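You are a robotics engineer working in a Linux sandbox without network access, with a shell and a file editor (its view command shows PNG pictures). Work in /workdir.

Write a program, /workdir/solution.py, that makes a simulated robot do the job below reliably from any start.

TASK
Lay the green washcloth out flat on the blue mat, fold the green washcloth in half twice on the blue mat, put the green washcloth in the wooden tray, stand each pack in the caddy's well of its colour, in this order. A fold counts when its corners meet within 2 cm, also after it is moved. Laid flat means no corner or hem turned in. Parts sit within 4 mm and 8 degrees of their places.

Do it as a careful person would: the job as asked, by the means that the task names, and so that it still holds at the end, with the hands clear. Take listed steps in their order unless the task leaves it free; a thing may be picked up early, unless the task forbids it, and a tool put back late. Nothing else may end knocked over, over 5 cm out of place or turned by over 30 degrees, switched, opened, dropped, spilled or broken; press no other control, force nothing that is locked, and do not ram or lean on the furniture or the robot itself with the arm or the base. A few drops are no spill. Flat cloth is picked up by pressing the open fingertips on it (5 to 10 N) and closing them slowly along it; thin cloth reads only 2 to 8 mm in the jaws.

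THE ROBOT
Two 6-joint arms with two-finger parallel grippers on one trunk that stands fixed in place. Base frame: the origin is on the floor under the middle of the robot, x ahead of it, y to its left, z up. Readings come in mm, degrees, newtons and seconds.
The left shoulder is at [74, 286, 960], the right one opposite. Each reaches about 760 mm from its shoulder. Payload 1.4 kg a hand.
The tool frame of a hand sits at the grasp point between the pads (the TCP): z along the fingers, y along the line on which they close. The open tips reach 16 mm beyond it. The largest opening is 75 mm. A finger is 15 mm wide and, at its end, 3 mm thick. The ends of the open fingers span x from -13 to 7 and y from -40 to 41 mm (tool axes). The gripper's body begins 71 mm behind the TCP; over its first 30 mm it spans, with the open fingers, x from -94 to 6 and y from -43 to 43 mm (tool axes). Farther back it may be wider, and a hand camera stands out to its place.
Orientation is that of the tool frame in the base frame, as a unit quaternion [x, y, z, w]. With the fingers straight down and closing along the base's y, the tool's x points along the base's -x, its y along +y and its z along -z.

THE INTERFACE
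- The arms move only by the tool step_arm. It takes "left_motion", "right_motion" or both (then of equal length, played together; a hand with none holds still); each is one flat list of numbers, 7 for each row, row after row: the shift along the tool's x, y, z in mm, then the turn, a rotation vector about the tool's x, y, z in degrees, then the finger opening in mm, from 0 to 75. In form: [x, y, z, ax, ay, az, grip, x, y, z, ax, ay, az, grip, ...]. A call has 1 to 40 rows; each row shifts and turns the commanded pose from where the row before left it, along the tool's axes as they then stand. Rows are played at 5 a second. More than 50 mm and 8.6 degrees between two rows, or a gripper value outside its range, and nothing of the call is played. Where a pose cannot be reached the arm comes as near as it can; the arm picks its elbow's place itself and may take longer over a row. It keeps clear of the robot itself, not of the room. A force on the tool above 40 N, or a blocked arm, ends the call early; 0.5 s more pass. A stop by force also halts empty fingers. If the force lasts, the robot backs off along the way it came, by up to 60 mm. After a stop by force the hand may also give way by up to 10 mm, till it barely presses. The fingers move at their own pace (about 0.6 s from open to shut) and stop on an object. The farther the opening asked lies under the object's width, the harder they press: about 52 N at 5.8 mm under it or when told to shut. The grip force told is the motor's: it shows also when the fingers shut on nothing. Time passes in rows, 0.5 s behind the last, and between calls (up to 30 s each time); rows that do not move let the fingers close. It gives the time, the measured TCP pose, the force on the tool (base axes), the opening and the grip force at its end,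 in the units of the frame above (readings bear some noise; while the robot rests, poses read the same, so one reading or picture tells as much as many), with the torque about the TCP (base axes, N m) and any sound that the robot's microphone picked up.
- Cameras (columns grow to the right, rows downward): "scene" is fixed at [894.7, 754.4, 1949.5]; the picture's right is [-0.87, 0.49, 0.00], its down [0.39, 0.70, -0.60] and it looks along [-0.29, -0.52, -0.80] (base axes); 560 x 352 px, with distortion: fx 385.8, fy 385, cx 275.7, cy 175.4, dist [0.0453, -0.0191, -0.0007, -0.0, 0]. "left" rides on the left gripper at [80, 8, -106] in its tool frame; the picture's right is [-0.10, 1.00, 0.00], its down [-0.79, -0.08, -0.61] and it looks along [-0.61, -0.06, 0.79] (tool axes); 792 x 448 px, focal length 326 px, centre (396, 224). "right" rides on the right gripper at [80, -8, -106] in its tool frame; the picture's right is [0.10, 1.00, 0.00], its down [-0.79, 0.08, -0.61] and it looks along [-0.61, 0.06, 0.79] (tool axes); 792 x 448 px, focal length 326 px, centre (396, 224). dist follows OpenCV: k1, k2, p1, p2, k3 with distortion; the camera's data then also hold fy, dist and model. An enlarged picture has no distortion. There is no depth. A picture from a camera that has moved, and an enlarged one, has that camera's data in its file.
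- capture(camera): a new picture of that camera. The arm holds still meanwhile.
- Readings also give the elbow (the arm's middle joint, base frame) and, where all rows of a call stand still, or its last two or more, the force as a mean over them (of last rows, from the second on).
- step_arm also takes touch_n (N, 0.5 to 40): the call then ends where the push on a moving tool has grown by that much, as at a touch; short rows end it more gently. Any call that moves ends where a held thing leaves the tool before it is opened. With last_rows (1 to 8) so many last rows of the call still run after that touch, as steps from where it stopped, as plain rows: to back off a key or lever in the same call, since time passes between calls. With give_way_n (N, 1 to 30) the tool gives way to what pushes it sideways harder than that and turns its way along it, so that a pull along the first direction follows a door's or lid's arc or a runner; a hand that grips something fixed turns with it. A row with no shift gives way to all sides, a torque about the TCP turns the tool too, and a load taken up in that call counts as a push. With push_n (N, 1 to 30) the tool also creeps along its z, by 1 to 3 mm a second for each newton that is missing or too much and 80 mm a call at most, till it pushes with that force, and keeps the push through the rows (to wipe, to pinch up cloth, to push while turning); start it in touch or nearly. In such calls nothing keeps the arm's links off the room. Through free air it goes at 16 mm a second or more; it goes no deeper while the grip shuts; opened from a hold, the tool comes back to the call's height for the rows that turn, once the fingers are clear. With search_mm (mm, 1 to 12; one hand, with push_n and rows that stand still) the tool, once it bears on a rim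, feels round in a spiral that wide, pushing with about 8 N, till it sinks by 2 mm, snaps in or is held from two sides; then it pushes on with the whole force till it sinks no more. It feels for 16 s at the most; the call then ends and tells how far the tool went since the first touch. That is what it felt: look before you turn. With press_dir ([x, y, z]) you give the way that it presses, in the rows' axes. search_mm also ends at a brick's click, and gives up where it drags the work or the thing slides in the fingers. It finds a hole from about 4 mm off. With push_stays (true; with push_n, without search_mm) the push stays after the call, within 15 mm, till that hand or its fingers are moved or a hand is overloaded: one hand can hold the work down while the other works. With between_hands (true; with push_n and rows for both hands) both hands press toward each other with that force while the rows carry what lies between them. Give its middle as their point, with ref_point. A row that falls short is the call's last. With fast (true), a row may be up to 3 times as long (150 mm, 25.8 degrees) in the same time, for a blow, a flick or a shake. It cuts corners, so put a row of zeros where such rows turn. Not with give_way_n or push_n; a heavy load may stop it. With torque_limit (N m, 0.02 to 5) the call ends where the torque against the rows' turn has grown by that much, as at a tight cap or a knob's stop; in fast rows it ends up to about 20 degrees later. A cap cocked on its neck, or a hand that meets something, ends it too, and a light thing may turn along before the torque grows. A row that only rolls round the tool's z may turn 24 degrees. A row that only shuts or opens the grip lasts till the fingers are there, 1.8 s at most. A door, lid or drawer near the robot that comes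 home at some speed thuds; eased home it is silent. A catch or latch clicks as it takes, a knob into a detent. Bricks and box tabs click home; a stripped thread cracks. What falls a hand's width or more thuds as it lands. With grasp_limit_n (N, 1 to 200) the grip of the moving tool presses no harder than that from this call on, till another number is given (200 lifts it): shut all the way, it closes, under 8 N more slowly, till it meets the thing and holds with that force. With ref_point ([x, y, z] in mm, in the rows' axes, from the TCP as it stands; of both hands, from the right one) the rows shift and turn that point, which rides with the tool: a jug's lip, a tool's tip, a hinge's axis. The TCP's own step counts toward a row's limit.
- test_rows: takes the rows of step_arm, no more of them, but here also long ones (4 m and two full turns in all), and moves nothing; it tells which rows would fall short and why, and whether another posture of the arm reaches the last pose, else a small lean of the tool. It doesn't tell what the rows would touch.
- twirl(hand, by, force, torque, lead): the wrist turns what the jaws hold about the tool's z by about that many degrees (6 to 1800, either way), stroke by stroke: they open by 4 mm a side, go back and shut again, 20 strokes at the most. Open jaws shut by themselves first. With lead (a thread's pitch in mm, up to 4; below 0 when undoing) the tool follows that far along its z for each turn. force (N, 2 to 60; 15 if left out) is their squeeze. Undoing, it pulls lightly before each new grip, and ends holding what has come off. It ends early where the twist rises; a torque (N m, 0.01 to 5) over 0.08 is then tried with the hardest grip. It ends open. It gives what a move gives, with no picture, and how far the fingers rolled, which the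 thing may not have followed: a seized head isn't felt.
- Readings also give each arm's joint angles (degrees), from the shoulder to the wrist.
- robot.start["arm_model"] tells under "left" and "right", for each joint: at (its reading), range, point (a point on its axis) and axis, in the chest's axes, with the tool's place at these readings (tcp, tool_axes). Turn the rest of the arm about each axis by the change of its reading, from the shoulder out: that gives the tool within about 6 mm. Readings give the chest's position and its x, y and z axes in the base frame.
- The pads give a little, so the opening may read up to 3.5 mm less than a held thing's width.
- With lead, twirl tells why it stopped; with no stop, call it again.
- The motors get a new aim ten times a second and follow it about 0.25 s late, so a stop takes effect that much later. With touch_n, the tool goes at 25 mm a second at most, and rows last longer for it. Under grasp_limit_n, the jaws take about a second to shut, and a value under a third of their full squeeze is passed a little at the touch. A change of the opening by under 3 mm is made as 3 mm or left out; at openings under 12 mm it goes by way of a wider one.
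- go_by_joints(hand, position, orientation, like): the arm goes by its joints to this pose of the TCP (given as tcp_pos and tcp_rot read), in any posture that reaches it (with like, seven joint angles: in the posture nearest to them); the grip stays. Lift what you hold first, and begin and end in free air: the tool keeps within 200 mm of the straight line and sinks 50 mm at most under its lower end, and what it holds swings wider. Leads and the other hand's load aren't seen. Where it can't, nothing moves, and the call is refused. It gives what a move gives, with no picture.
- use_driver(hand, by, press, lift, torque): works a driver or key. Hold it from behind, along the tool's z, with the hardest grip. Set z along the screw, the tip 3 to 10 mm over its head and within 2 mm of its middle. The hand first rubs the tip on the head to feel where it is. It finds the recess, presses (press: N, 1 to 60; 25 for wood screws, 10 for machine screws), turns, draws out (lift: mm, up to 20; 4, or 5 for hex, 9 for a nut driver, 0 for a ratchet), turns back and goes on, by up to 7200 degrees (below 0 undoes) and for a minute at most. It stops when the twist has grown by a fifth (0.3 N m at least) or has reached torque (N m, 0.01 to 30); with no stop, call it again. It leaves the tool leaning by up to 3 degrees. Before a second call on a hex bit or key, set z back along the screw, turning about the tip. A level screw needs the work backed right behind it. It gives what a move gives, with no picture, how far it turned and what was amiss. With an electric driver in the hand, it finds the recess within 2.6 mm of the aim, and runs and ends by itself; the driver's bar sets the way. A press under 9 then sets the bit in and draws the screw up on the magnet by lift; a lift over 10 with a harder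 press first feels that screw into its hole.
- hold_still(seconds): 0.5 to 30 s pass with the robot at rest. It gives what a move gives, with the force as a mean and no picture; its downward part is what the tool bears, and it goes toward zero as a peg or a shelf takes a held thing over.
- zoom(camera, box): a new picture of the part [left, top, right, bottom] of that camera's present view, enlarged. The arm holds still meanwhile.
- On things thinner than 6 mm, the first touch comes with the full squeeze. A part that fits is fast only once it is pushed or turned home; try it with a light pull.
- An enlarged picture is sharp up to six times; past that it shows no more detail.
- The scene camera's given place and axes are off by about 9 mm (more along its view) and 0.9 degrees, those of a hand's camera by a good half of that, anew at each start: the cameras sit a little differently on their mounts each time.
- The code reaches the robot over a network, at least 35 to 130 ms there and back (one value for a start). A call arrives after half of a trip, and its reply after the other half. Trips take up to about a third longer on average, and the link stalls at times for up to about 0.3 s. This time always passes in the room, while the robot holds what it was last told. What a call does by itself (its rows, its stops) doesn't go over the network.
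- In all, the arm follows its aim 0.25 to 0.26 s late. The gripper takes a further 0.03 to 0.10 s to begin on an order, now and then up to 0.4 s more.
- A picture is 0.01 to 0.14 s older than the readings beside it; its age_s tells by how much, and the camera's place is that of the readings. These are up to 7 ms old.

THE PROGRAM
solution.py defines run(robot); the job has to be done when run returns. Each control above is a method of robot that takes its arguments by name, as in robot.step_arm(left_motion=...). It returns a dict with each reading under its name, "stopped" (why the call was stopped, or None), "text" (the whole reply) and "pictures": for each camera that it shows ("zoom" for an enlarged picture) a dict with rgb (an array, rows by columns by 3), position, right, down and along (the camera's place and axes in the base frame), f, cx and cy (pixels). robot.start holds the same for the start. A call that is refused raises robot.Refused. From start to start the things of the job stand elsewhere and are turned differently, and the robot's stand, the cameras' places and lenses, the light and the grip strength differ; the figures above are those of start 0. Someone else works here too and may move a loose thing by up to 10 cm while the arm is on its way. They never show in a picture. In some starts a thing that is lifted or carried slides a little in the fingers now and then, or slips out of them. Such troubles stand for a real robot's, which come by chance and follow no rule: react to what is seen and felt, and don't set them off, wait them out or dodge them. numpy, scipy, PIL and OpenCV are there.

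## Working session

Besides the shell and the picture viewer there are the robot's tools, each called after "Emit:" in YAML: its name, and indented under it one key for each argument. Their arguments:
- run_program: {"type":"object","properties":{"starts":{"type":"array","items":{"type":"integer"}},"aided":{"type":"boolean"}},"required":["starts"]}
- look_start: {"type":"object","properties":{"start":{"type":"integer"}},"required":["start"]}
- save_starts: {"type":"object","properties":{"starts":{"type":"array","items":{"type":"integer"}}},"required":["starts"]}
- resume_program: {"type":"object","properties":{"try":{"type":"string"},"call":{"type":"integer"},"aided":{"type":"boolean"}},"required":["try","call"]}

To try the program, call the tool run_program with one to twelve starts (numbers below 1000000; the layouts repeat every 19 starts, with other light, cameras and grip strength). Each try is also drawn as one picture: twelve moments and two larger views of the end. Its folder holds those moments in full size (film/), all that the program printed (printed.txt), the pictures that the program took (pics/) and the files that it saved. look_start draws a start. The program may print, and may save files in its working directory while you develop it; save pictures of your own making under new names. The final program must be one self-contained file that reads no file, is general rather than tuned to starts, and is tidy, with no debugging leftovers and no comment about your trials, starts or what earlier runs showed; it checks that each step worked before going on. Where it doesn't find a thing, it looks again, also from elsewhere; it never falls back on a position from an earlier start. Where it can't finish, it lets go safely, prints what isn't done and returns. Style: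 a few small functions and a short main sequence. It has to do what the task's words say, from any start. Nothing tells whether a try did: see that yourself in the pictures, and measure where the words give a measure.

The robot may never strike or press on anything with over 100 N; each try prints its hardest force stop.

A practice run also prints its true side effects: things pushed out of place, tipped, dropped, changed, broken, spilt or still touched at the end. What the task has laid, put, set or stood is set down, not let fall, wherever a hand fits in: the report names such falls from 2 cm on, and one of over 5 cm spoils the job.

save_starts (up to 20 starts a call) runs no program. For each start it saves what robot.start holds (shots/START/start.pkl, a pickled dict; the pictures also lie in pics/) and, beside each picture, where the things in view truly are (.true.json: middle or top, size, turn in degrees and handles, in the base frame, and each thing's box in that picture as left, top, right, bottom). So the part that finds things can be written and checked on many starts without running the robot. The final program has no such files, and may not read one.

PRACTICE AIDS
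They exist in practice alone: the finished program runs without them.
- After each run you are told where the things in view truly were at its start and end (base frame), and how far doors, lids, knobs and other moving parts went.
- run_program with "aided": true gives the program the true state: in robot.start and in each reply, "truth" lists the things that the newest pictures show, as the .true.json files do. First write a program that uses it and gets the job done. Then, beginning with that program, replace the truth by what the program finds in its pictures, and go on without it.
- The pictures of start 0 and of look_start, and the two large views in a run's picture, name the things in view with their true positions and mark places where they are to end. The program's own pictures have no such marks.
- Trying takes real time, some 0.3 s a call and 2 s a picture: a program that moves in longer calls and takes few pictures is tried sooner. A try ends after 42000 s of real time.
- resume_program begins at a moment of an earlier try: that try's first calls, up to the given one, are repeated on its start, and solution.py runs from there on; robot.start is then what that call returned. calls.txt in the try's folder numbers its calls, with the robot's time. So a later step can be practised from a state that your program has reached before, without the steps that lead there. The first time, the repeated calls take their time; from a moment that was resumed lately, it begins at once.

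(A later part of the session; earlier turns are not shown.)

```bash
cd /workdir && cat src/f_cloth.py
```

```text
# ---------------------------------------------------------------- laying the cloth flat

CORNER_INSET, HEM_SPAN = 22.0, 192.0
HANGING = [(280, 285), (305, 262)]      # the held hem's way, as (distance from its last place, height)
LAYING = [(255, 220), (140, 120), (55, 46), (15, 20), (15, 10)]


def flat_place(rig):
    return on_mat(rig, np.array([417, max(10, rig.mat[1] - 5)]), CLOTH + np.array([16, 40]))


def is_square(cloth):
    tips = cloth.tips()
    sides, diagonals = (norm(tips - np.roll(tips, k, 0)) for k in (1, 2))
    return cloth.area > 0.965 * CLOTH ** 2 and sides.min() > CLOTH - 18 and diagonals.min() > 1.35 * CLOTH


def lies_flat(rig, cloth):
    """Whether the cloth is a whole square, laid where and how the folds need it."""
    return (is_square(cloth) and abs(cloth.yaw - rig.mat[2]) < 9 and norm(cloth.centre - flat_place(rig)) < 40
            and off_mat(rig, cloth.outline) < 0)


def off_mat(rig, points):
    """How far the farthest of the points lies beyond the mat's edge."""
    return (np.abs((points - rig.mat[:2]) @ turn('z', rig.mat[2])[:2, :2]) - MAT_SIZE / 2).max()


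def both_hands(rig, points, way, width):
    """How awkward it is for the hands to pinch a left and a right point, infinite if they cannot, and their spots."""
    yaw = heading(points[0] - points[1]) - 90
    effort, spots = abs(yaw) / 3, {}
    if abs(yaw) > 62 or points[:, 0].min() < rig.mat[0] - MAT_SIZE[0] / 2 - 15:
        return np.inf, None
    for arm, point in zip(rig.arms, points):
        R = leaning(arm, point, PINCH_HEIGHTS, yaw - 10 * arm.side * way, most=45)
        if R is None or clearance(tip_pose(point, TABLE, R), width, cloth_blocks(rig)) < 9:
            return np.inf, None
        effort, spots[arm] = effort + 0.6 * tilt_of(R), (point, R)
    return effort, spots


def hem_spots(rig, corners, way):
    """The same for the corners of the near (way is 1) or the far (-1) hem."""
    yaw = heading(corners[0] - corners[1]) - 90
    return both_hands(rig, corners + 15 * way * toward(yaw) + np.outer([-10, 10], toward(yaw + 90)), way, 48)


def hem_doubt(cloth, first, last):
    """How unlike a whole hem the outline is from one of its corners to another; infinite if it cannot be one."""
    (i, _, blunt), (j, _, blunter) = first, last
    hem = np.roll(cloth.outline, -i, 0)[:(j - i) % len(cloth.outline) + 1]
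    axes = turn('z', heading(hem[-1] - hem[0]))[:2, :2]
    chord, bow = norm(hem[-1] - hem[0]), np.abs((hem - hem[0]) @ axes[:, 1]).max()
    sticks_out = np.abs((cloth.outline - (hem[0] + hem[-1]) / 2) @ axes[:, 0]).max() - CLOTH / 2
    if 236 < 2 * len(hem) < 285 and chord > 220 and bow < 30 and sticks_out < 32 and max(blunt, blunter) < 70:
        return blunt + blunter + bow + 2 * max(0, sticks_out - 8)
    return np.inf


def hem_plans(rig, cloth):
    """Hems that lie open along the outline, as (cost, their left and right corner, way)."""
    for first, last in itertools.permutations(cloth.corners(), 2):
        doubt, corners = hem_doubt(cloth, first, last), cloth.outline[[first[0], last[0]]]
        way = 1 if corners[0, 1] > corners[1, 1] else -1
        if doubt < np.inf:
            yield doubt + hem_spots(rig, corners[::way], way)[0], corners[::way], way


def take_hem(rig, corners, way):
    """Pinch both corners of a hem after a close look at each; tells whether both hands hold."""
    yaw, spots = heading(corners[0] - corners[1]) - 90, hem_spots(rig, corners, way)[1]
    if spots is None:
        return False
    hover(rig, spots, 48)
    for arm, corner in zip(rig.arms, corners):
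        seen = free_corner(rig.look(arm), yaw + arm.side * (90 + 45 * way), corner, 45)
        if seen is not None:
            spots[arm] = spots[arm][0] + seen - corner, spots[arm][1]
    return pinch(rig, spots, corners.mean(0)) or set_down(rig, rig.arms)


def hang_up(rig, span, way, place, stops=(), rest=6):
    """Lift what both hands hold to over a place, turning it square to the mat."""
    left, right = (arm.tip[:2] for arm in rig.arms)
    start, turned, yaw = (left + right) / 2, heading(left - right) - 90, rig.mat[2]
    lift = [(start + (place - start) * part, turned + wrap(yaw - turned) * part, 70 + 215 * part) for part in np.linspace(0, 1, 5)]
    return carry_hem(rig, span, way, lift + list(stops), rest=rest)


def spread_out(rig, way, span=HEM_SPAN, hanging=False):
    """Let the cloth hang still from both hands, and lay it on the mat by drawing it after them."""
    trail, yaw = way * toward(rig.mat[2]), rig.mat[2]
    hem = flat_place(rig) - trail * CLOTH / 2 + toward(yaw + 90) * max(0, span - HEM_SPAN) / 2
    hang, lay = ([(hem + trail * out, yaw, up) for out, up in stops] for stops in (HANGING, LAYING))
    hung = carry_hem(rig, span, way, hang, rest=6) if hanging else hang_up(rig, span, way, hem + 150 * trail, hang)
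    if not (hung and carry_hem(rig, span, way, lay, 30)):
        return set_down(rig, rig.arms)
    let_go(rig, rig.arms, 40, hem)
    return True


def stretch_plans(rig, cloth):
    """Pairs of far-apart corners to stretch a folded cloth by, as (cost, left and right point, spots or None)."""
    for first, last in itertools.combinations(cloth.corners(), 2):
        points = np.array(sorted((cloth.outline[k] + 34 * inward for k, inward, _ in (first, last)), key=lambda p: -p[1]))
        if norm(points[0] - points[1]) > 168:
            doubt = min(hem_doubt(cloth, first, last), hem_doubt(cloth, last, first),
                        170 + first[2] + last[2] - 0.3 * norm(points[0] - points[1]))
            effort, spots = both_hands(rig, points, 1, NARROW)
            yield doubt + min(effort, 70), points, spots


def stretch(rig, spots):
    """Take the top layer at two spots, pull it taut in the air, shake it out and lay it down."""
    hover(rig, spots, NARROW)
    if not pinch_top(rig, spots):
        return set_down(rig, rig.arms)
    span, yaw = norm(rig.left.tip - rig.right.tip), rig.mat[2]
    place = np.array([370, flat_place(rig)[1] + 25])
    held = hang_up(rig, span, 1, place, rest=2)
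    while held and span < 310 and (rig.right.force - rig.left.force)[:2] @ toward(yaw + 90) < 10:
        span += 15
        held = carry_hem(rig, span, 1, [(place, yaw, 285)], rest=2)
    span = max(168, span - 15)
    shake = [(place + side * toward(yaw), yaw, 285) for side in (40, -40) * 4]
    return held and carry_hem(rig, span, 1, shake, 44) and spread_out(rig, 1, span, True) or set_down(rig, rig.arms)


def prospect(rig, centre, goal):
    """The effort of taking a near hem once the cloth has been drawn to a goal, where it trails as a square, more or less."""
    efforts = []
    for shift, turned in (([0, 0], 0), ([-20, 0], 7), ([20, 0], -7), ([0, -20], -7), ([0, 20], 7)):
        axis = heading(goal - centre) + turned
        square = rectangle(goal + shift - 150 * toward(axis), (CLOTH, CLOTH), axis + 45)
        to_tray = norm(np.linspace(square, np.roll(square, 1, 0), 5) - rig.tray.centre).min()
        effort = min(hem_spots(rig, square[[k - 1, k]], 1)[0] for k in range(4))
        efforts.append(min(effort, 100) + 0.5 * max(0, 0.6 * TRAY - to_tray))
    return np.mean(efforts)


def is_stack(cloth):
    return 0.8 * cloth.size.prod() < cloth.area < 0.6 * CLOTH ** 2


def grips_on(rig, cloth):
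    """Where to pinch the cloth, as (point, the way inward, doubt, opening); a narrow pinch takes a stack's top layer alone."""
    if is_stack(cloth):     # its free corners are nearest to the left arm
        inwards = [toward(cloth.yaw + angle) for angle in (45, 135, -135, -45)]
        return [(tip + 38 * inward, inward, 0.3 * norm(tip - rig.left.base[:2]), NARROW) for tip, inward in zip(cloth.tips(), inwards)]
    return ([(cloth.outline[k] + CORNER_INSET * inward, inward, blunt, 50) for k, inward, blunt in cloth.corners()]
            + [(p + 25 * unit(cloth.centre - p), unit(cloth.centre - p), 130, 50) for p in cloth.outline[::40]])


def drag_plans(rig, cloth):
    """Ways to draw the cloth out by a corner, onto the mat or back off it, as (cost, hand, spot, opening, last pose)."""
    blocks = cloth_blocks(rig)
    goals = [rig.mat[:2] + offset for offset in itertools.product(range(-150, 181, 30), range(-120, 91, 30))]
    goals = [(goal, prospect(rig, cloth.centre, goal)) for goal in goals if 280 < goal[0] < 640]
    goals = sorted(goals, key=lambda goal: goal[1])[:24] + [(np.array([max(340, rig.mat[0] - 110), rig.mat[1] + 400]), 90)]
    for (point, inward, blunt, width), arm in itertools.product(grips_on(rig, cloth), rig.arms):
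        for awkward, R in hand_poses(arm, point, PINCH_HEIGHTS, heading(inward), blocks, width, 45, 180)[:1]:
            for goal, dearer in goals:
                against = abs(wrap(heading(goal - point) - heading(point - cloth.centre)))
                cost = blunt + dearer + 0.3 * against + max(0, against - 80) + 0.4 * max(0, 320 - norm(goal - point))
                yaw = yaw_of(R) + np.clip(wrap(heading(cloth.centre - goal) - heading(inward)), -45, 45)
                for later, last in hand_poses(arm, goal, [TABLE + 12], yaw, blocks, 30, 90)[:1]:
                    later += 3 * max(0, tilt_of(last) - 36)
                    yield cost + 0.6 * awkward + 0.3 * later, arm, (point, R), width, tip_pose(goal, TABLE + 28, last)


def drag(rig, arm, spot, width, last, high):
    """Draw the cloth low over the table, where it springs open as it trails; a stack is first hung up."""
    hover(rig, {arm: spot}, width)
    if not (pinch_top if width == NARROW else pinch)(rig, {arm: spot}):
        return set_down(rig, [arm])
    point, R = spot
    way = np.linspace(at(point, TRAY_TOP), at(last[0], TRAY_TOP), 30)
    high = high or min(block.distance(way).min() for block in cloth_blocks(rig)[1:]) < 25
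    if not (rig.move({arm: [tip_pose(point, TABLE + (240 if high else 28), R)]}) and rig.swing({arm: last}, 25, 0)):
        return set_down(rig, [arm])
    rig.move({arm: [shifted(arm.aim, -UP * 16)]}, rest=1)
    let_go(rig, [arm])
    return True


def lay_flat(rig):
    """Draw or stretch the cloth open until a hem can be taken, and lay it out by that; gives its outline."""
    chance, tried = np.random.default_rng(0), []

    def cheapest(plans):
        return min((plan for plan in plans if plan[0] < np.inf), default=None,
                   key=lambda plan: plan[0] + chance.normal(0, min(4 * len(tried), 20)))

    def repeated(count, *kinds):
        return sum(kind in kinds for kind in tried[-count:]) == count

    while len(tried) < 30:
        cloth = see_cloth(rig)
        share, slid = cloth.area / CLOTH ** 2, tried[-1:] == ['slide']
        if lies_flat(rig, cloth):
            return cloth
        hems = hem_plans(rig, cloth) if share > 0.6 and not repeated(6 if share > 0.9 else 4, 1, -1) else ()
        hem = cheapest((cost + 80 * (tried[-1:] == [way]), corners, way) for cost, corners, way in hems)
        pairs = stretch_plans(rig, cloth) if (tried or is_stack(cloth)) and not repeated(3, 'stretch') else ()
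        pair = cheapest(plan for plan in pairs if plan[-1] or not slid)
        if is_square(cloth) and not slid and slide(rig, cloth, flat_place(rig), rig.mat[2] - cloth.yaw):
            tried.append('slide')
        elif hem:
            tried.append(hem[-1])
            take_hem(rig, *hem[1:]) and spread_out(rig, hem[-1])
        elif pair and pair[-1]:
            tried.append('stretch')
            stretch(rig, pair[-1])
        elif pair and slide(rig, cloth, flat_place(rig), wrap(90 - heading(pair[1][0] - pair[1][1]), 180)):
            tried.append('slide')
        else:
            tried.append('drag')
            plan = cheapest(drag_plans(rig, cloth))
            plan and drag(rig, *plan[1:], high=len(tried) > 1 and share < 0.6 or is_stack(cloth))
    raise GiveUp('the washcloth could not be laid flat')


# ---------------------------------------------------------------- folding it and putting it away

TOP_LAYER_SHIFT = 8.5       # leftward; the second fold takes it up
SQUEEZE_TILT, LAYING_TILT = 18, 30      # an upright hand shears the pad's layers, a flatter one misses the lowest
PAD_INSET, PAD_OPENING = 22.0, 44
FLAP_GRIP, FLAP_FOOT, FLAP_RISE, FLAP_OPENING = np.array([34.0, 17]), np.array([41.0, -33]), 78.0, 54


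def fold_once(rig, cloth):
    """Hang the cloth up by its near corners, lay its free half away from the robot and bring them back onto the free hem."""
    yaw = cloth.yaw
    if not take_hem(rig, cloth.tips()[[3, 0]], 1):
        return False
    left, right = (arm.tip[:2] for arm in rig.arms)
    hem = (left + right) / 2

    def carry(*stops, step=25.0):
        return carry_hem(rig, norm(left - right), 1, [(hem + out * toward(yaw), yaw, up) for out, up in stops], step)

    carry((5, 120))
    landing = [(-25, 270), (-20, 240), (35, 197), (105, 135), (115, 100), (92, 82)]
    for stops in (landing, [(72, 70)], [(58, 63)]) * 4:     # a corner may turn under as it lands
        if not carry(*stops):
            return set_down(rig, rig.arms)
        free = free_hem(rig, yaw)
        if free:
            break
    else:
        return spread_out(rig, 1) and False
    hem, yaw = free
    carry((36, 48))
    hem, yaw = free_hem(rig, yaw) or free
    hem = hem + TOP_LAYER_SHIFT * toward(yaw + 90)
    carry((16, 30), (4.5, 14), step=12)
    rig.settle(rig.arms, 1.5, 1)
    let_go(rig, rig.arms, 40, hem)
    return True


def free_hem(rig, yaw):
    """The middle and the heading of the hem that lies under the two hands; None unless both its corners show."""
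    left = free_corner(rig.look(rig.left), yaw + 135, rig.left.tip, 130)
    right = None if left is None else free_corner(rig.look(rig.right), yaw - 135, rig.right.tip, 130)
    if right is not None and abs(norm(left - right) - CLOTH) < 12:
        return (left + right) / 2, heading(left - right) - 90
    return None


def flap_plan(rig, right, left):
    """The better hand to carry a strip's near right corner onto its near left: (cost, hand, first spot, last spot)."""
    yaw, plans = heading(left - right) - 90, [(np.inf, None, None, None)]
    axes = turn('z', yaw)[:2, :2]
    for arm in rig.arms:
        start, goal = right + axes @ FLAP_GRIP, left + axes @ FLAP_FOOT
        first = leaning(arm, start, PINCH_HEIGHTS, yaw, most=48, roll=7)      # the outer finger reaches down to the mat
        pitch = 0 if first is None else int(np.degrees(np.arcsin(abs(first[2, 0])))) + 8      # keeps the flap's far side up
        last = leaning(arm, goal, (TABLE + 15, TABLE + 100), yaw, pitch, 48, roll=-50)
        spots = (start, first), (goal, last)
        if all(R is not None and clearance(tip_pose(p, TABLE + 15, R), FLAP_OPENING, cloth_blocks(rig)) > 4 for p, R in spots):
            plans.append((max(72 * abs(first[2, 0]), 93 * abs(last[2, 0])) + 8 * (arm is rig.right), arm, *spots))
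    return min(plans, key=lambda plan: plan[0])


def strip_places(rig, strip):
    """Where on the mat the strip could lie for its fold, as (cost, centre, yaw)."""
    for x, y, yaw in itertools.product(range(-140, 41, 20), range(-20, 41, 12), range(-30, 31, 10)):
        box = rectangle(rig.mat[:2] + [x, y], strip.size, yaw)
        if off_mat(rig, box) < -6:
            effort = 12 + 0.05 * norm(box.mean(0) - strip.centre) + 0.2 * abs(yaw - strip.yaw)
            yield flap_plan(rig, box[0], box[3])[0] + effort, box.mean(0), yaw


def take_flap(rig, arm, strip, spot):
    """Pinch the strip's right end after a close look at it; tells whether both its layers are held."""
    hover(rig, {arm: spot}, FLAP_OPENING)
    fit = realign(strip, rig.look(arm), strip.squared(-135), 100)
    held = fit is not None and pinch(rig, {arm: (spot[0] + fit[:2], spot[1])}, strip.centre) and arm.width > ONE_HELD
    return held or set_down(rig, [arm])


def fold_again(rig, strip):
    """Carry the strip's right end over to its left, leaning the hand so that the flap springs open flat."""
    right, left = strip.squared(-135), strip.squared(135)
    cost, arm, spot, end = flap_plan(rig, right, left)
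    cost = np.inf if off_mat(rig, strip.outline) > 2 else cost
    if cost > 34:
        better, centre, yaw = min(strip_places(rig, strip), key=lambda place: place[0])
        if better < cost and slide(rig, strip, centre, yaw - strip.yaw):
            return False
    if arm is None or not take_flap(rig, arm, strip, spot):
        return False
    first, (goal, last) = spot[1], end
    foot = goal - left + 14 * toward(strip.yaw) * (toward(strip.yaw) @ (last - first)[:2, 2])      # pitching swings the flap's end
    start = arm.tip[:2]

    def arc(parts, moved):
        poses, turned = [], turn('z', moved[2])
        for part in parts:
            R = turned @ between((start, first), (start, last), part)[1]
            point = start + (left + moved[:2] + turned[:2, :2] @ foot - start) * (1 - np.cos(np.pi * part)) / 2
            poses.append((at(point, TABLE + 18 + FLAP_RISE * np.sin(np.pi * part)) - R @ TIP, R))
        return rig.move({arm: poses}, 15, rest=1) and holds(arm)

    if not arc(np.linspace(0.1, 0.8, 8), at(15 * unit(right - left), 0)):
        return set_down(rig, [arm])
    moved = np.zeros(3)
    for look in range(4):       # the lower half may slide a little with each move of the flap
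        fit = realign(strip, rig.look(arm), left, 100, moved)
        change, moved = (0, moved) if fit is None else (norm((fit - moved)[:2]), fit)
        if look and change < 3:
            break
        arc([0.91], moved)
    arc([1], moved)
    rig.settle([arm], 1.5, 1)
    slip_out(rig, arm, 36)
    return True


def tray_plans(rig, arm):
    """Ways to end with the pad inside the tray, as (cost, the way from the held corner across the pad, last pose)."""
    tray, blocks = rig.tray, cloth_blocks(rig)
    for off, nearer, z in itertools.product(range(-45, 46, 5), (0, 12, 24), range(2, 42, 6)):
        yaw = arm.bearing(tray.centre) + off
        middle = tray.centre - toward(arm.bearing(tray.centre)) * nearer
        corners = (rectangle(middle, (120, 120), yaw + 45) - tray.centre) @ turn('z', tray.yaw)[:2, :2]
        room, point = TRAY / 2 - 5 - np.abs(corners).max(), middle - toward(yaw) * (85 - PAD_INSET)
        R = leaning(arm, point, [TRAY_FLOOR + z], yaw, LAYING_TILT, 62) if room > 8 else None
        if R is not None and clearance(tip_pose(point, TRAY_FLOOR + z, R), PAD_OPENING, blocks) > 6:
            yield 1.2 * z + 0.6 * tilt_of(R) - room + 0.1 * abs(off), toward(yaw), tip_pose(point, TRAY_FLOOR + z, R)


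def nearest_in_reach(arm, pose, most_tilt):
    for back in range(0, 300, 8):
        nearer = shifted(pose, -back * at(toward(arm.bearing(pose[0])), 0))
        R = leaning(arm, nearer[0] + nearer[1] @ TIP, [nearer[0][2]], yaw_of(pose[1]), int(tilt_of(pose[1])), most_tilt)
        if R is not None:
            return tip_pose(nearer[0] + nearer[1] @ TIP, nearer[0][2], R)
    return pose


def view_corners(rig, pad):
    """Hover over where the cloth's four corners lie: that place, the hand's orientation and how far left each visible tip is."""
    arm, inward, corner = rig.left, toward(pad.yaw - 45), pad.squared(135)
    corner = corner + inward * ((pad.tip(pad.yaw + 135) - corner) @ inward)
    for lean in sorted(range(0, 40, 3), key=lambda lean: abs(lean - SQUEEZE_TILT)):
        spot = corner + PAD_INSET * inward, facing(pad.yaw - 45, lean)
        poses = [tip_pose(spot[0], z, spot[1]) for z in PINCH_HEIGHTS]
        if all(arm.reaches(pose) and clearance(pose, 75, cloth_blocks(rig)) > 9 for pose in poses):
            hover(rig, {arm: spot}, 75)
            tips = tips_near(close_look(rig, arm, ring(corner, 48, TABLE + 8)), corner, 36)
            return corner, spot[1], (tips - corner) @ toward(pad.yaw + 45)
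    return None


def take_pad(rig, arm, pad):
    """Squeeze the cloth's four corners and lift them; tells whether all of them came along."""
    corner, R, tips = view_corners(rig, pad)
    fit, inward = realign(pad, rig.look(arm), corner, 100), toward(pad.yaw - 45)
    corner = corner + np.clip(min(tips, default=-7) + 4, -12, 4) * toward(pad.yaw + 45)     # the lowest corner lies rightmost
    point = corner + PAD_INSET * inward
    if fit is None or norm(fit[:2]) > 20 or not pinch(rig, {arm: (point, R)}, layers=4):
        return set_down(rig, [arm])
    rig.move({arm: [tip_pose(point, TABLE + 50, R)]}, 15, rest=1)
    view = rig.look(arm)
    if not holds(arm) or sample(is_cloth(view), view.pixels(ring(corner + 14 * inward, 8, ONE_LAYER[0]))).mean() > 0.3:
        rig.move({arm: [tip_pose(point, TABLE + 5, R)]}, 10)
        let_go(rig, [arm], PAD_OPENING)
        return False
    return rig.move({arm: [tip_pose(point + 50 * inward, TABLE + 215, R)]}, 15)


def into_tray(rig, pad):
    """Carry the pad by its four corners, and lay it in the tray by drawing it back."""
    arm = rig.left
    see_tray(rig)
    plan = min(tray_plans(rig, arm), key=lambda plan: plan[0], default=None)
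    if plan is None:
        raise GiveUp('the wooden tray is out of reach')
    _, across, last = plan
    if not take_pad(rig, arm, pad):
        return False
    lay = [nearest_in_reach(arm, shifted(last, at(across * out, up)), 66) for out, up in ((130, 200), (130, 115), (50, 35))]
    if not (holds(arm) and rig.swing({arm: lay[0]}, 20) and holds(arm)
            and rig.move({arm: lay[1:] + [last]}, 15, rest=1)):
        return set_down(rig, [arm])
    arm.grip = arm.width
    rig.set_grip([arm], PAD_OPENING, rows=10)
    above = shifted(last, UP * 70)
    rig.move({arm: [shifted(last, UP * 12 - 15 * last[1][:, 2]), shifted(above, -30 * last[1][:, 2])]}, 12)
    arm.grip = 0.0
    rig.move({arm: [above, tip_pose(last[0] + last[1] @ TIP, TRAY_FLOOR + 10, last[1]), above]}, 10)      # smooths the ridge that the fingers left
    return True


def is_strip(rig, cloth):
    return cloth.fills([115, 240], [150, 288], 32) and cloth.area > 0.488 * CLOTH ** 2


def is_pad(rig, cloth):
    """Whether the cloth is folded twice, within reach, and with its corners together."""
    seen = cloth.fills(115, 158, 28) and view_corners(rig, cloth)
    return bool(seen) and max(seen[2], default=0) - min(seen[2], default=0) < 17.5


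def is_in_tray(rig, cloth):
    return cloth.fills(112, 175, 45) and norm(cloth.centre - rig.tray.centre) < 50


def put_cloth_away(rig):
    """Lay the cloth flat, fold it twice and put it in the tray; a step that fails is repeated, or all is begun anew."""
    steps = (fold_once, fold_again, into_tray)
    states = ((lies_flat, ONE_LAYER), (is_strip, TWO_LAYERS), (is_pad, FOUR_LAYERS), (is_in_tray, FOUR_LAYERS))
    done, cloth = 0, lay_flat(rig)
    for _ in range(24):
        went = steps[done](rig, cloth)
        done += went
        cloth = see_cloth(rig, states[done][1])
        if not states[done][0](rig, cloth):
            done, cloth = 0, lay_flat(rig)
        if done == len(steps):
            return
    raise GiveUp('the washcloth could not be folded and put in the tray')
```

```bash
cd /workdir && cat src/e_clothsight.py src/d_pinch.py
```

```text
# ---------------------------------------------------------------- seeing the cloth and the tray

CLOTH, TRAY, TRAY_TOP, TRAY_FLOOR = 254.0, 205.0, TABLE + 40, TABLE + 5
ONE_LAYER, TWO_LAYERS, FOUR_LAYERS = (TABLE + 4,), (TABLE + 7,), (TABLE + 6, TABLE + 16)    # heights of the outline


def is_cloth(view):
    red, green, blue = cv2.split(cv2.GaussianBlur(view.rgb, (0, 0), 0.8).astype(float))
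    return green - np.maximum(red, blue) > 0.15 * green + 2


def is_tray(view):
    red, _, blue = cv2.split(cv2.GaussianBlur(view.rgb, (0, 0), 1.0) + 1.0)
    warmth = np.log(red / blue)
    warmth -= np.median(np.r_[0, warmth[is_wood(view)]])
    return morph(morph((warmth > 0.21) & (warmth < 0.7) & view.coloured(26, 16, 20), cv2.MORPH_CLOSE, 5), cv2.MORPH_OPEN, 5)


class Shape:
    """An outline on the table, counter-clockwise, with the smallest rectangle round it."""

    def __init__(self, outline, levels, unseen):
        self.levels, self.unseen = levels, unseen
        self.area = cv2.contourArea(outline.astype(np.float32), oriented=True)
        outline, self.area = outline[::1 if self.area > 0 else -1], abs(self.area)
        run = np.r_[0, np.cumsum(norm(np.diff(outline, axis=0)))]
        self.outline = np.array([np.interp(np.arange(0, run[-1], 2.0), run, part) for part in outline.T]).T
        centre, size, yaw = cv2.minAreaRect(self.outline.astype(np.float32))
        self.centre, self.yaw = np.array(centre), wrap(yaw, 90)
        self.size = np.array(size if abs(wrap(yaw, 180)) < 45 else size[::-1])
        self.box = rectangle(self.centre, self.size, self.yaw)      # near right, far right, far left, near left

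    def angles(self, reach):
        """The inner angle at each point, between the chords to the points so many mm before and after it."""
        before, after = (np.roll(self.outline, k * reach // 2, 0) - self.outline for k in (1, -1))
        return (heading(before.T) - heading(after.T)) % 360

    def corners(self):
        """The outline's corners in their order, as (index, the way inward, how unlike a cloth's own corner it is)."""
        fine, wide = self.angles(10), self.angles(28)
        both, found = fine + wide, []
        for k in np.nonzero((both == minimum_filter1d(both, 21, mode='wrap')) & (wide < 132))[0]:
            flanks = self.outline[[k - 17, (k + 17) % len(both)]] - self.outline[k]
            found.append((k, unit(unit(flanks).sum(0)), max(0, fine[k] - 100) + abs(wide[k] - 85)))
        return found

    def tip(self, outward):
        return self.outline[(self.outline @ toward(outward)).argmax()]

    def squared(self, outward):
        """The corner of the box round that part of the outline which lies farthest in a heading from the shape's own."""
        axes, signs = turn('z', self.yaw)[:2, :2], np.sign(toward(outward))
        part = self.outline[norm(self.outline - self.tip(self.yaw + outward)) < 40]
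        return axes @ (signs * (part @ axes * signs).max(0))

    def tips(self):
        """The outline's points that lie farthest toward the box's corners."""
        return np.array([self.tip(self.yaw + angle) for angle in (-135, -45, 45, 135)])

    def fills(self, low, high, slack):
        """Whether it is a rectangle with sides in these ranges, whose corners lack no more than the slack."""
        lacking = max(norm(self.outline - corner).min() for corner in self.box)
        return bool(np.all((self.size > low) & (self.size < high)) and lacking < slack and not len(self.unseen))


def shapes(rig, views, is_thing, levels):
    """The things of one colour to the left of the packs, the largest first; each part is taken from the best picture."""
    step, layers = 2.0, []
    grids = np.array([level_grid(rig.mat[:2] - [330, 200], rig.mat[:2] + [420, 660], step, z) for z in levels])
    for view in views:
        thing = is_thing(view)
        shown = seen_on(view, ~hidden_by_hand(view, 18) | thing & ~hidden_by_hand(view, 0), grids).all(0)
        layers.append((shown, shown * sample(thing, view.pixels(grids)).min(0)))
    known, cover = np.zeros(grids.shape[1:3], bool), np.zeros(grids.shape[1:3])
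    for shown, thing in sorted(layers, key=lambda layer: -layer[1].sum()):
        known, cover = known | shown, np.where(known, cover, thing)
    cover, found = cv2.GaussianBlur(cover, (0, 0), 0.6), []
    for cells in outlines(cover > 0.5, 4000 / step ** 2):
        cut = sample(morph(~known, cv2.MORPH_DILATE, 5), cells) > 0.5
        outline = grids[0, 0, 0, :2] + step * sharpen_outline(cells, cover, 2.0)[0][:, ::-1]
        found.append(Shape(outline, levels, outline[cut & (cut.sum() > 3)]))
    return found


def best_view(rig, arm, points):
    """The pose from which a camera sees most of the points past shut or open fingers, from as steeply as may be."""
    view, opened = (blank_view(arm, parked(arm), width) for width in (0, 75))
    free, (place, axes) = ~hidden_by_hand(view, 18) | ~hidden_by_hand(opened, 18), arm.camera_mount(arm.errors)
    middle, options = (points.min(0) + points.max(0)) / 2, []
    for off, tilt, ahead, aside in itertools.product(range(-90, 91, 30), range(-30, 41, 10), (22, 28, 34), (-18, 0, 18)):
        R = facing(arm.bearing(middle) + off, tilt)
        ray, view.axes = R @ turn('y', -ahead) @ turn('x', aside)[:, 2], R @ axes
        for height in (280, 320, 360, 400, 440) if ray[2] < -0.5 else ():
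            view.place = middle + ray * height / ray[2]
            pixels = view.pixels(points)
            columns, rows = pixels[view.inside(pixels, 6)].astype(int).T
            cost = np.degrees(np.arccos(-ray[2])) + 0.02 * height + 0.04 * abs(off) + 0.1 * abs(aside)
            options.append((cost - 160 * free[rows, columns].sum() / len(points), (view.place - R @ place, R)))
    for _, pose in sorted(options, key=lambda option: option[0]):
        if pose[0][0] > 225 and arm.side * pose[0][1] > -90 and arm.reaches(pose, 5) and clearance(pose, 75, []) > 40:
            return pose
    raise GiveUp('a part of the table cannot be looked at')


def ring(centre, radius, z):
    return np.array([at(centre + radius * toward(angle), z) for angle in range(0, 360, 10)])


def see(rig, find, places, radius):
    """Look at places in turn until find gives a shape, and then from as many sides as it takes to see all of it."""
    arm, views, places = rig.left, [], list(places)
    wanted = ring(places.pop(0), radius, TABLE)
    for _ in range(len(places) + 4):
        arm.grip = 0.0
        rig.swing({arm: best_view(rig, arm, wanted), rig.right: parked(rig.right)})
        for width in (0, 75):
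            if width:
                rig.set_grip([arm], width, rows=4)
            views.append(rig.look(arm))
            shape = find(views)
            if shape is not None and not len(shape.unseen):
                return shape
        if shape is not None:
            wanted = np.concatenate([ring(point, 45, TABLE)[::6] for point in shape.unseen[::1 + len(shape.unseen) // 12]]
                                    + [ring(shape.centre, shape.size.mean() / 2, TABLE)])
        elif places:
            wanted = ring(places.pop(0), radius, TABLE)
    return shape


def table_places(rig):
    return [rig.mat[:2] + offset for offset in ([0, 0], [-60, 340], [200, 300], [80, 520])]


def see_cloth(rig, levels=ONE_LAYER):
    def find(views):
        return next(iter(shapes(rig, views, is_cloth, levels)), None)

    rough = find([View(rig.robot.capture(camera='scene')['pictures']['scene'])])
    places = table_places(rig) if rough is None else [rough.centre] + table_places(rig)
    cloth = see(rig, find, places, 190 if rough is None else min(190, norm(rough.size) / 2 + 20))
    if cloth is None:
        raise GiveUp('the washcloth was not found')
    return cloth


def fit_tray(shape):
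    """How much of the tray's square an outline follows at best, and that square."""
    def score(fits):
        out = np.array([np.abs((shape.outline - fit[:2]) @ turn('z', fit[2])[:2, :2]).max(1) for fit in fits]) - TRAY / 2
        return np.sum(1 / (1 + (out / 5) ** 2), 1) / (2 * TRAY)

    fit, share = max((climb(score, [*shape.centre, shape.yaw + off], [12, 12, 4], 5) for off in (-20, 0, 20)),
                     key=lambda fit: fit[1])
    return share, Shape(rectangle(fit[:2], (TRAY, TRAY), fit[2])[[0, 1, 2, 3, 0]], shape.levels, shape.unseen[:0])


def tray_in(rig, views):
    """The tray's square, or else a brown shape that is not all seen and may be a part of it."""
    found = [shape for shape in shapes(rig, views, is_tray, (TABLE + 3, TRAY_TOP - 2)) if shape.size.max() < 1.7 * TRAY]
    share, square = max(map(fit_tray, found), key=lambda fit: fit[0], default=(0, None))
    return square if share > 0.66 else next((shape for shape in found if len(shape.unseen)), None)


def see_tray(rig, views=()):
    rough = tray_in(rig, views) or rig.tray
    places = ([rough.centre] if rough else []) + table_places(rig)[::-1]
    tray = see(rig, lambda views: tray_in(rig, views), places, 165)
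    if tray is None or len(tray.unseen):
        raise GiveUp('the wooden tray was not found')
    rig.tray = tray


def cloth_edges(view, z):
    """Where a picture's green edges lie if they are at the height z, and which of its pixels are free of the hand."""
    free = ~hidden_by_hand(view, 12)
    edges = np.concatenate([np.zeros((0, 2))] + outlines(is_cloth(view), 300))
    return view.on_level(edges[view.inside(edges, 2) & (sample(free, edges) > 0.5)], z)[:, :2], free


def free_corner(view, outward, near, radius):
    """The tip of the square corner that sticks out farthest in a heading, near a point; None if there is none."""
    edges, _ = cloth_edges(view, ONE_LAYER[0])
    edges = edges[norm(edges - near[:2]) < radius]
    if len(edges) < 50:
        return None
    tip = edges[(edges @ toward(outward)).argmax()]
    flanks = edges[np.abs(norm(edges - tip) - 15) < 3] - tip
    sides = wrap(heading(flanks.T) - outward + 180)
    if not (sides > 0).any() or not (sides < 0).any() or not 72 < sides.max() - sides.min() < 108:
        return None
    return tip


def tips_near(view, point, radius):
    """The sharp tips of the cloth's outline near a point, in an enlarged picture."""
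    found = [Shape(view.on_level(edge, TABLE + 8)[:, :2], (), ()) for edge in outlines(is_cloth(view), 5000)]
    tips = np.concatenate([np.zeros((0, 2))] + [shape.outline[shape.angles(4) < 125] for shape in found])
    return tips[norm(tips - point) < radius]


def realign(cloth, view, point, radius, guess=np.zeros(3)):
    """How the outline near a point must shift and turn to lie on the edges that a picture shows; None if it won't."""
    edges, free = cloth_edges(view, cloth.levels[0])
    near = cloth.outline[norm(cloth.outline - point) < radius]
    near = near[seen_on(view, free, np.c_[near, np.full(len(near), cloth.levels[0])])] - point
    if len(edges) < 20 or len(near) < 12:
        return None
    tree = cKDTree(edges)

    def score(fits):
        moved = np.array([near @ turn('z', fit[2])[:2, :2].T + fit[:2] for fit in fits])
        gaps = tree.query(point + moved, distance_upper_bound=40)[0]
        return np.mean(1 / (1 + (gaps / 3) ** 2), 1) - norm((fits - guess) * [0.002, 0.002, 0.004])

    fit, agreement = climb(score, guess, [7, 7, 2], 6)
    return fit if agreement > 0.42 else None


# ---------------------------------------------------------------- handling the cloth

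HOVER = TABLE + 75
PINCH_HEIGHTS = (TABLE - 5, HOVER)
NARROW, ONE_HELD = 30, 5.3      # an opening that takes only a stack's top layer, and the most that one layer reads


def on_mat(rig, ideal, size):
    """The place nearest to the ideal one where a rectangle of this size lies well within the mat."""
    axes, room = turn('z', rig.mat[2])[:2, :2], (MAT_SIZE - size) / 2 - 12
    return rig.mat[:2] + axes @ np.clip((ideal - rig.mat[:2]) @ axes, -room, room)


def cloth_blocks(rig):
    """What the hands keep clear of while they work on the cloth: the packs' side of the table and the tray's walls."""
    walls = [Block(rig.tray.centre + (TRAY / 2 - 3) * toward(rig.tray.yaw + k), TRAY_TOP, (6, TRAY), rig.tray.yaw + k)
             for k in range(0, 360, 90)]
    return [Block(rig.mat[:2] + 485 * toward(rig.mat[2] - 90), 855, (1500, 600), rig.mat[2])] + walls


def holds(arm):
    return arm.grip == 0 and arm.width > 0.9


def softness(arm, point):
    """By how many mm an arm yields to a newton from below."""
    return np.clip((norm(point - arm.base[:2]) / 330) ** 1.6, 0.5, 1.6)


def press(rig, spots, layers):
    """Lower the fingertips onto so many layers until each hand presses with about 7 N; gives the heights aimed at."""
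    heights = {arm: MAT_TOP + 2.5 * layers - 5 * softness(arm, p) for arm, (p, _) in spots.items()}
    for _ in range(4):
        rig.move({arm: [tip_pose(p, heights[arm], R)] for arm, (p, R) in spots.items()}, 7)
        if all(arm.force[2] > 6.2 for arm in spots):
            break
        for arm, (p, _) in spots.items():
            heights[arm] -= np.clip((7.5 - arm.force[2]) * softness(arm, p), 0, 4)
    return heights


def hover(rig, spots, width):
    """Bring open hands over their spots, each given as (point, orientation); an idle hand is parked first."""
    for arm in rig.arms:
        if arm not in spots and norm(arm.aim[0] - parked(arm)[0]) > 30:
            rig.swing({arm: parked(arm)})
        arm.grip = width if arm in spots else arm.grip
    return rig.swing({arm: tip_pose(p, HOVER, R) for arm, (p, R) in spots.items()})


def work_jaws(rig, arms, width, rows, still=None):
    """Open or shut the jaws slowly; given a point, the finger nearer to it stays in its place."""
    if still is None:
        return rig.set_grip(arms, width, rows)
    ends = {}
    for arm in arms:
        jaws = at(arm.aim[1][:, 1], 0) * np.sign(arm.aim[1][:2, 1] @ (still - arm.tip[:2]))
        ends[arm] = [shifted(arm.aim, jaws * (arm.width - max(width, 5)) / 2)]
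    travel = max(norm(end[0] - arm.aim[0]) for arm, (end,) in ends.items())
    return rig.move(ends, travel / rows + 0.01, rest=1, grip=width)


def pinch(rig, spots, still=None, layers=1):
    """Press the open fingertips on the cloth, close them slowly and ease off; tells whether all hands hold."""
    rig.move({arm: [tip_pose(p, TABLE + 28, R)] for arm, (p, R) in spots.items()}, 20, rest=2)
    rig.settle(spots, 2.0, 1)
    press(rig, spots, layers)
    if not work_jaws(rig, spots, 0, 12, still):
        rig.set_grip(spots, 0, rows=2)
    rig.move({arm: [tip_pose(arm.tip, TABLE + 14, R)] for arm, (_, R) in spots.items()}, 8)
    return all(holds(arm) for arm in spots)


def let_go(rig, arms, width=30.0, still=None):
    work_jaws(rig, arms, width, 4, still)
    rig.move({arm: [shifted(arm.aim, UP * 25), shifted(arm.aim, UP * max(30, HOVER + 35 - arm.tip[2]))] for arm in arms}, 15)


def pinch_top(rig, spots, still=None):
    """Pinch a stack's top layer alone, wider where a hand misses it and narrower where it catches more."""
    widths, arms = dict.fromkeys(spots, NARROW), list(spots)
    for change in (5, 4, 3, 3, 0):
        pinch(rig, spots, still, 3)
        spots = {arm: spot for arm, spot in spots.items() if not holds(arm) or arm.width > ONE_HELD}
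        if not spots or not change:
            return all(holds(arm) for arm in arms)
        for arm in spots:
            widths[arm] += -change if holds(arm) else change
            let_go(rig, [arm], widths[arm], still)


def slip_out(rig, arm, width):
    """Open a leaning hand without pressing its lower finger down, and draw it back along its fingers."""
    jaws = arm.aim[1][:, 1]
    arm.grip = width
    rig.move({arm: [shifted(arm.aim, jaws * np.clip(3 * jaws[2], -1, 1) * (width - arm.width) / 2)]}, 4, rest=2)
    back = -35 * arm.aim[1][:, 2]
    rig.move({arm: [shifted(arm.aim, back * [1.3, 1.3, 1]), shifted(arm.aim, back + UP * 60)]}, 12)


def set_down(rig, arms):
    """After a miss or a slip: take the empty hands away, and lay down what the others still hold."""
    for arm in sorted(arms, key=holds):
        if holds(arm) and arm.tip[2] > TABLE + 35:
            spot = on_mat(rig, np.array([350, 130 * arm.side]), 100)
            rig.swing({arm: tip_pose(spot, TABLE + 20, facing(arm.bearing(spot)))}, 22)
        let_go(rig, [arm], max(30.0, arm.grip))
        rig.swing({arm: parked(arm)})
    return False


def carry_hem(rig, span, way, stops, step=25.0, rest=1):
    """Carry a hem with both hands, so far apart, through stops given as its (middle, yaw, height over the table)."""
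    routes = {arm: [] for arm in rig.arms}
    try:
        for arm, (middle, yaw, height) in itertools.product(rig.arms, stops):
            point, R = middle + arm.side * span / 2 * toward(yaw + 90), facing(yaw - 10 * arm.side * way)
            lean = tilt_of(arm.leaned(tip_pose(point, TABLE + height, R))[1])     # lifts the cloth's edge, and so all of it
            routes[arm].append(tip_pose(point, TABLE + height - 1.4 * lean * np.clip(height / 200 - 0.2, 0, 1), R))
        return rig.move(routes, step, rest) and all(holds(arm) for arm in rig.arms)
    except GiveUp:
        return False


def slide(rig, cloth, goal, turned):
    """Press the open fingertips on the cloth, and slide it to a goal while turning it by so many degrees."""
    plans, long = [], turn('z', cloth.yaw)[:2, cloth.size.argmax()] * cloth.size.max()
    for arm, along, off in itertools.product(rig.arms, (0, -0.14, 0.14, -0.27, 0.27), range(-60, 61, 15)):
        ends = cloth.centre + along * long, goal + along * turn('z', turned)[:2, :2] @ long
        yaw = arm.bearing(cloth.centre) + off - turned / 2
        Rs = [leaning(arm, point, PINCH_HEIGHTS, yaw + part * turned, most=48) for part, point in enumerate(ends)]
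        if all(R is not None and clearance(tip_pose(point, TABLE, R), 70, cloth_blocks(rig)) > 9 for point, R in zip(ends, Rs)):
            plans.append((max(map(tilt_of, Rs)) + 80 * abs(along) + 0.1 * abs(off), arm, ends, Rs))
    if not plans:
        return False
    _, arm, ends, Rs = min(plans, key=lambda plan: plan[0])
    hover(rig, {arm: (ends[0], Rs[0])}, 70)
    height = press(rig, {arm: (ends[0], Rs[0])}, 2)[arm]
    last = tip_pose(ends[1], height + 7 * (softness(arm, ends[0]) - softness(arm, ends[1])), Rs[1])
    rig.move({arm: [last]}, 10, rest=1)
    rig.move({arm: [shifted(last, UP * 25), shifted(last, UP * 100)]}, 15)
    return True
```

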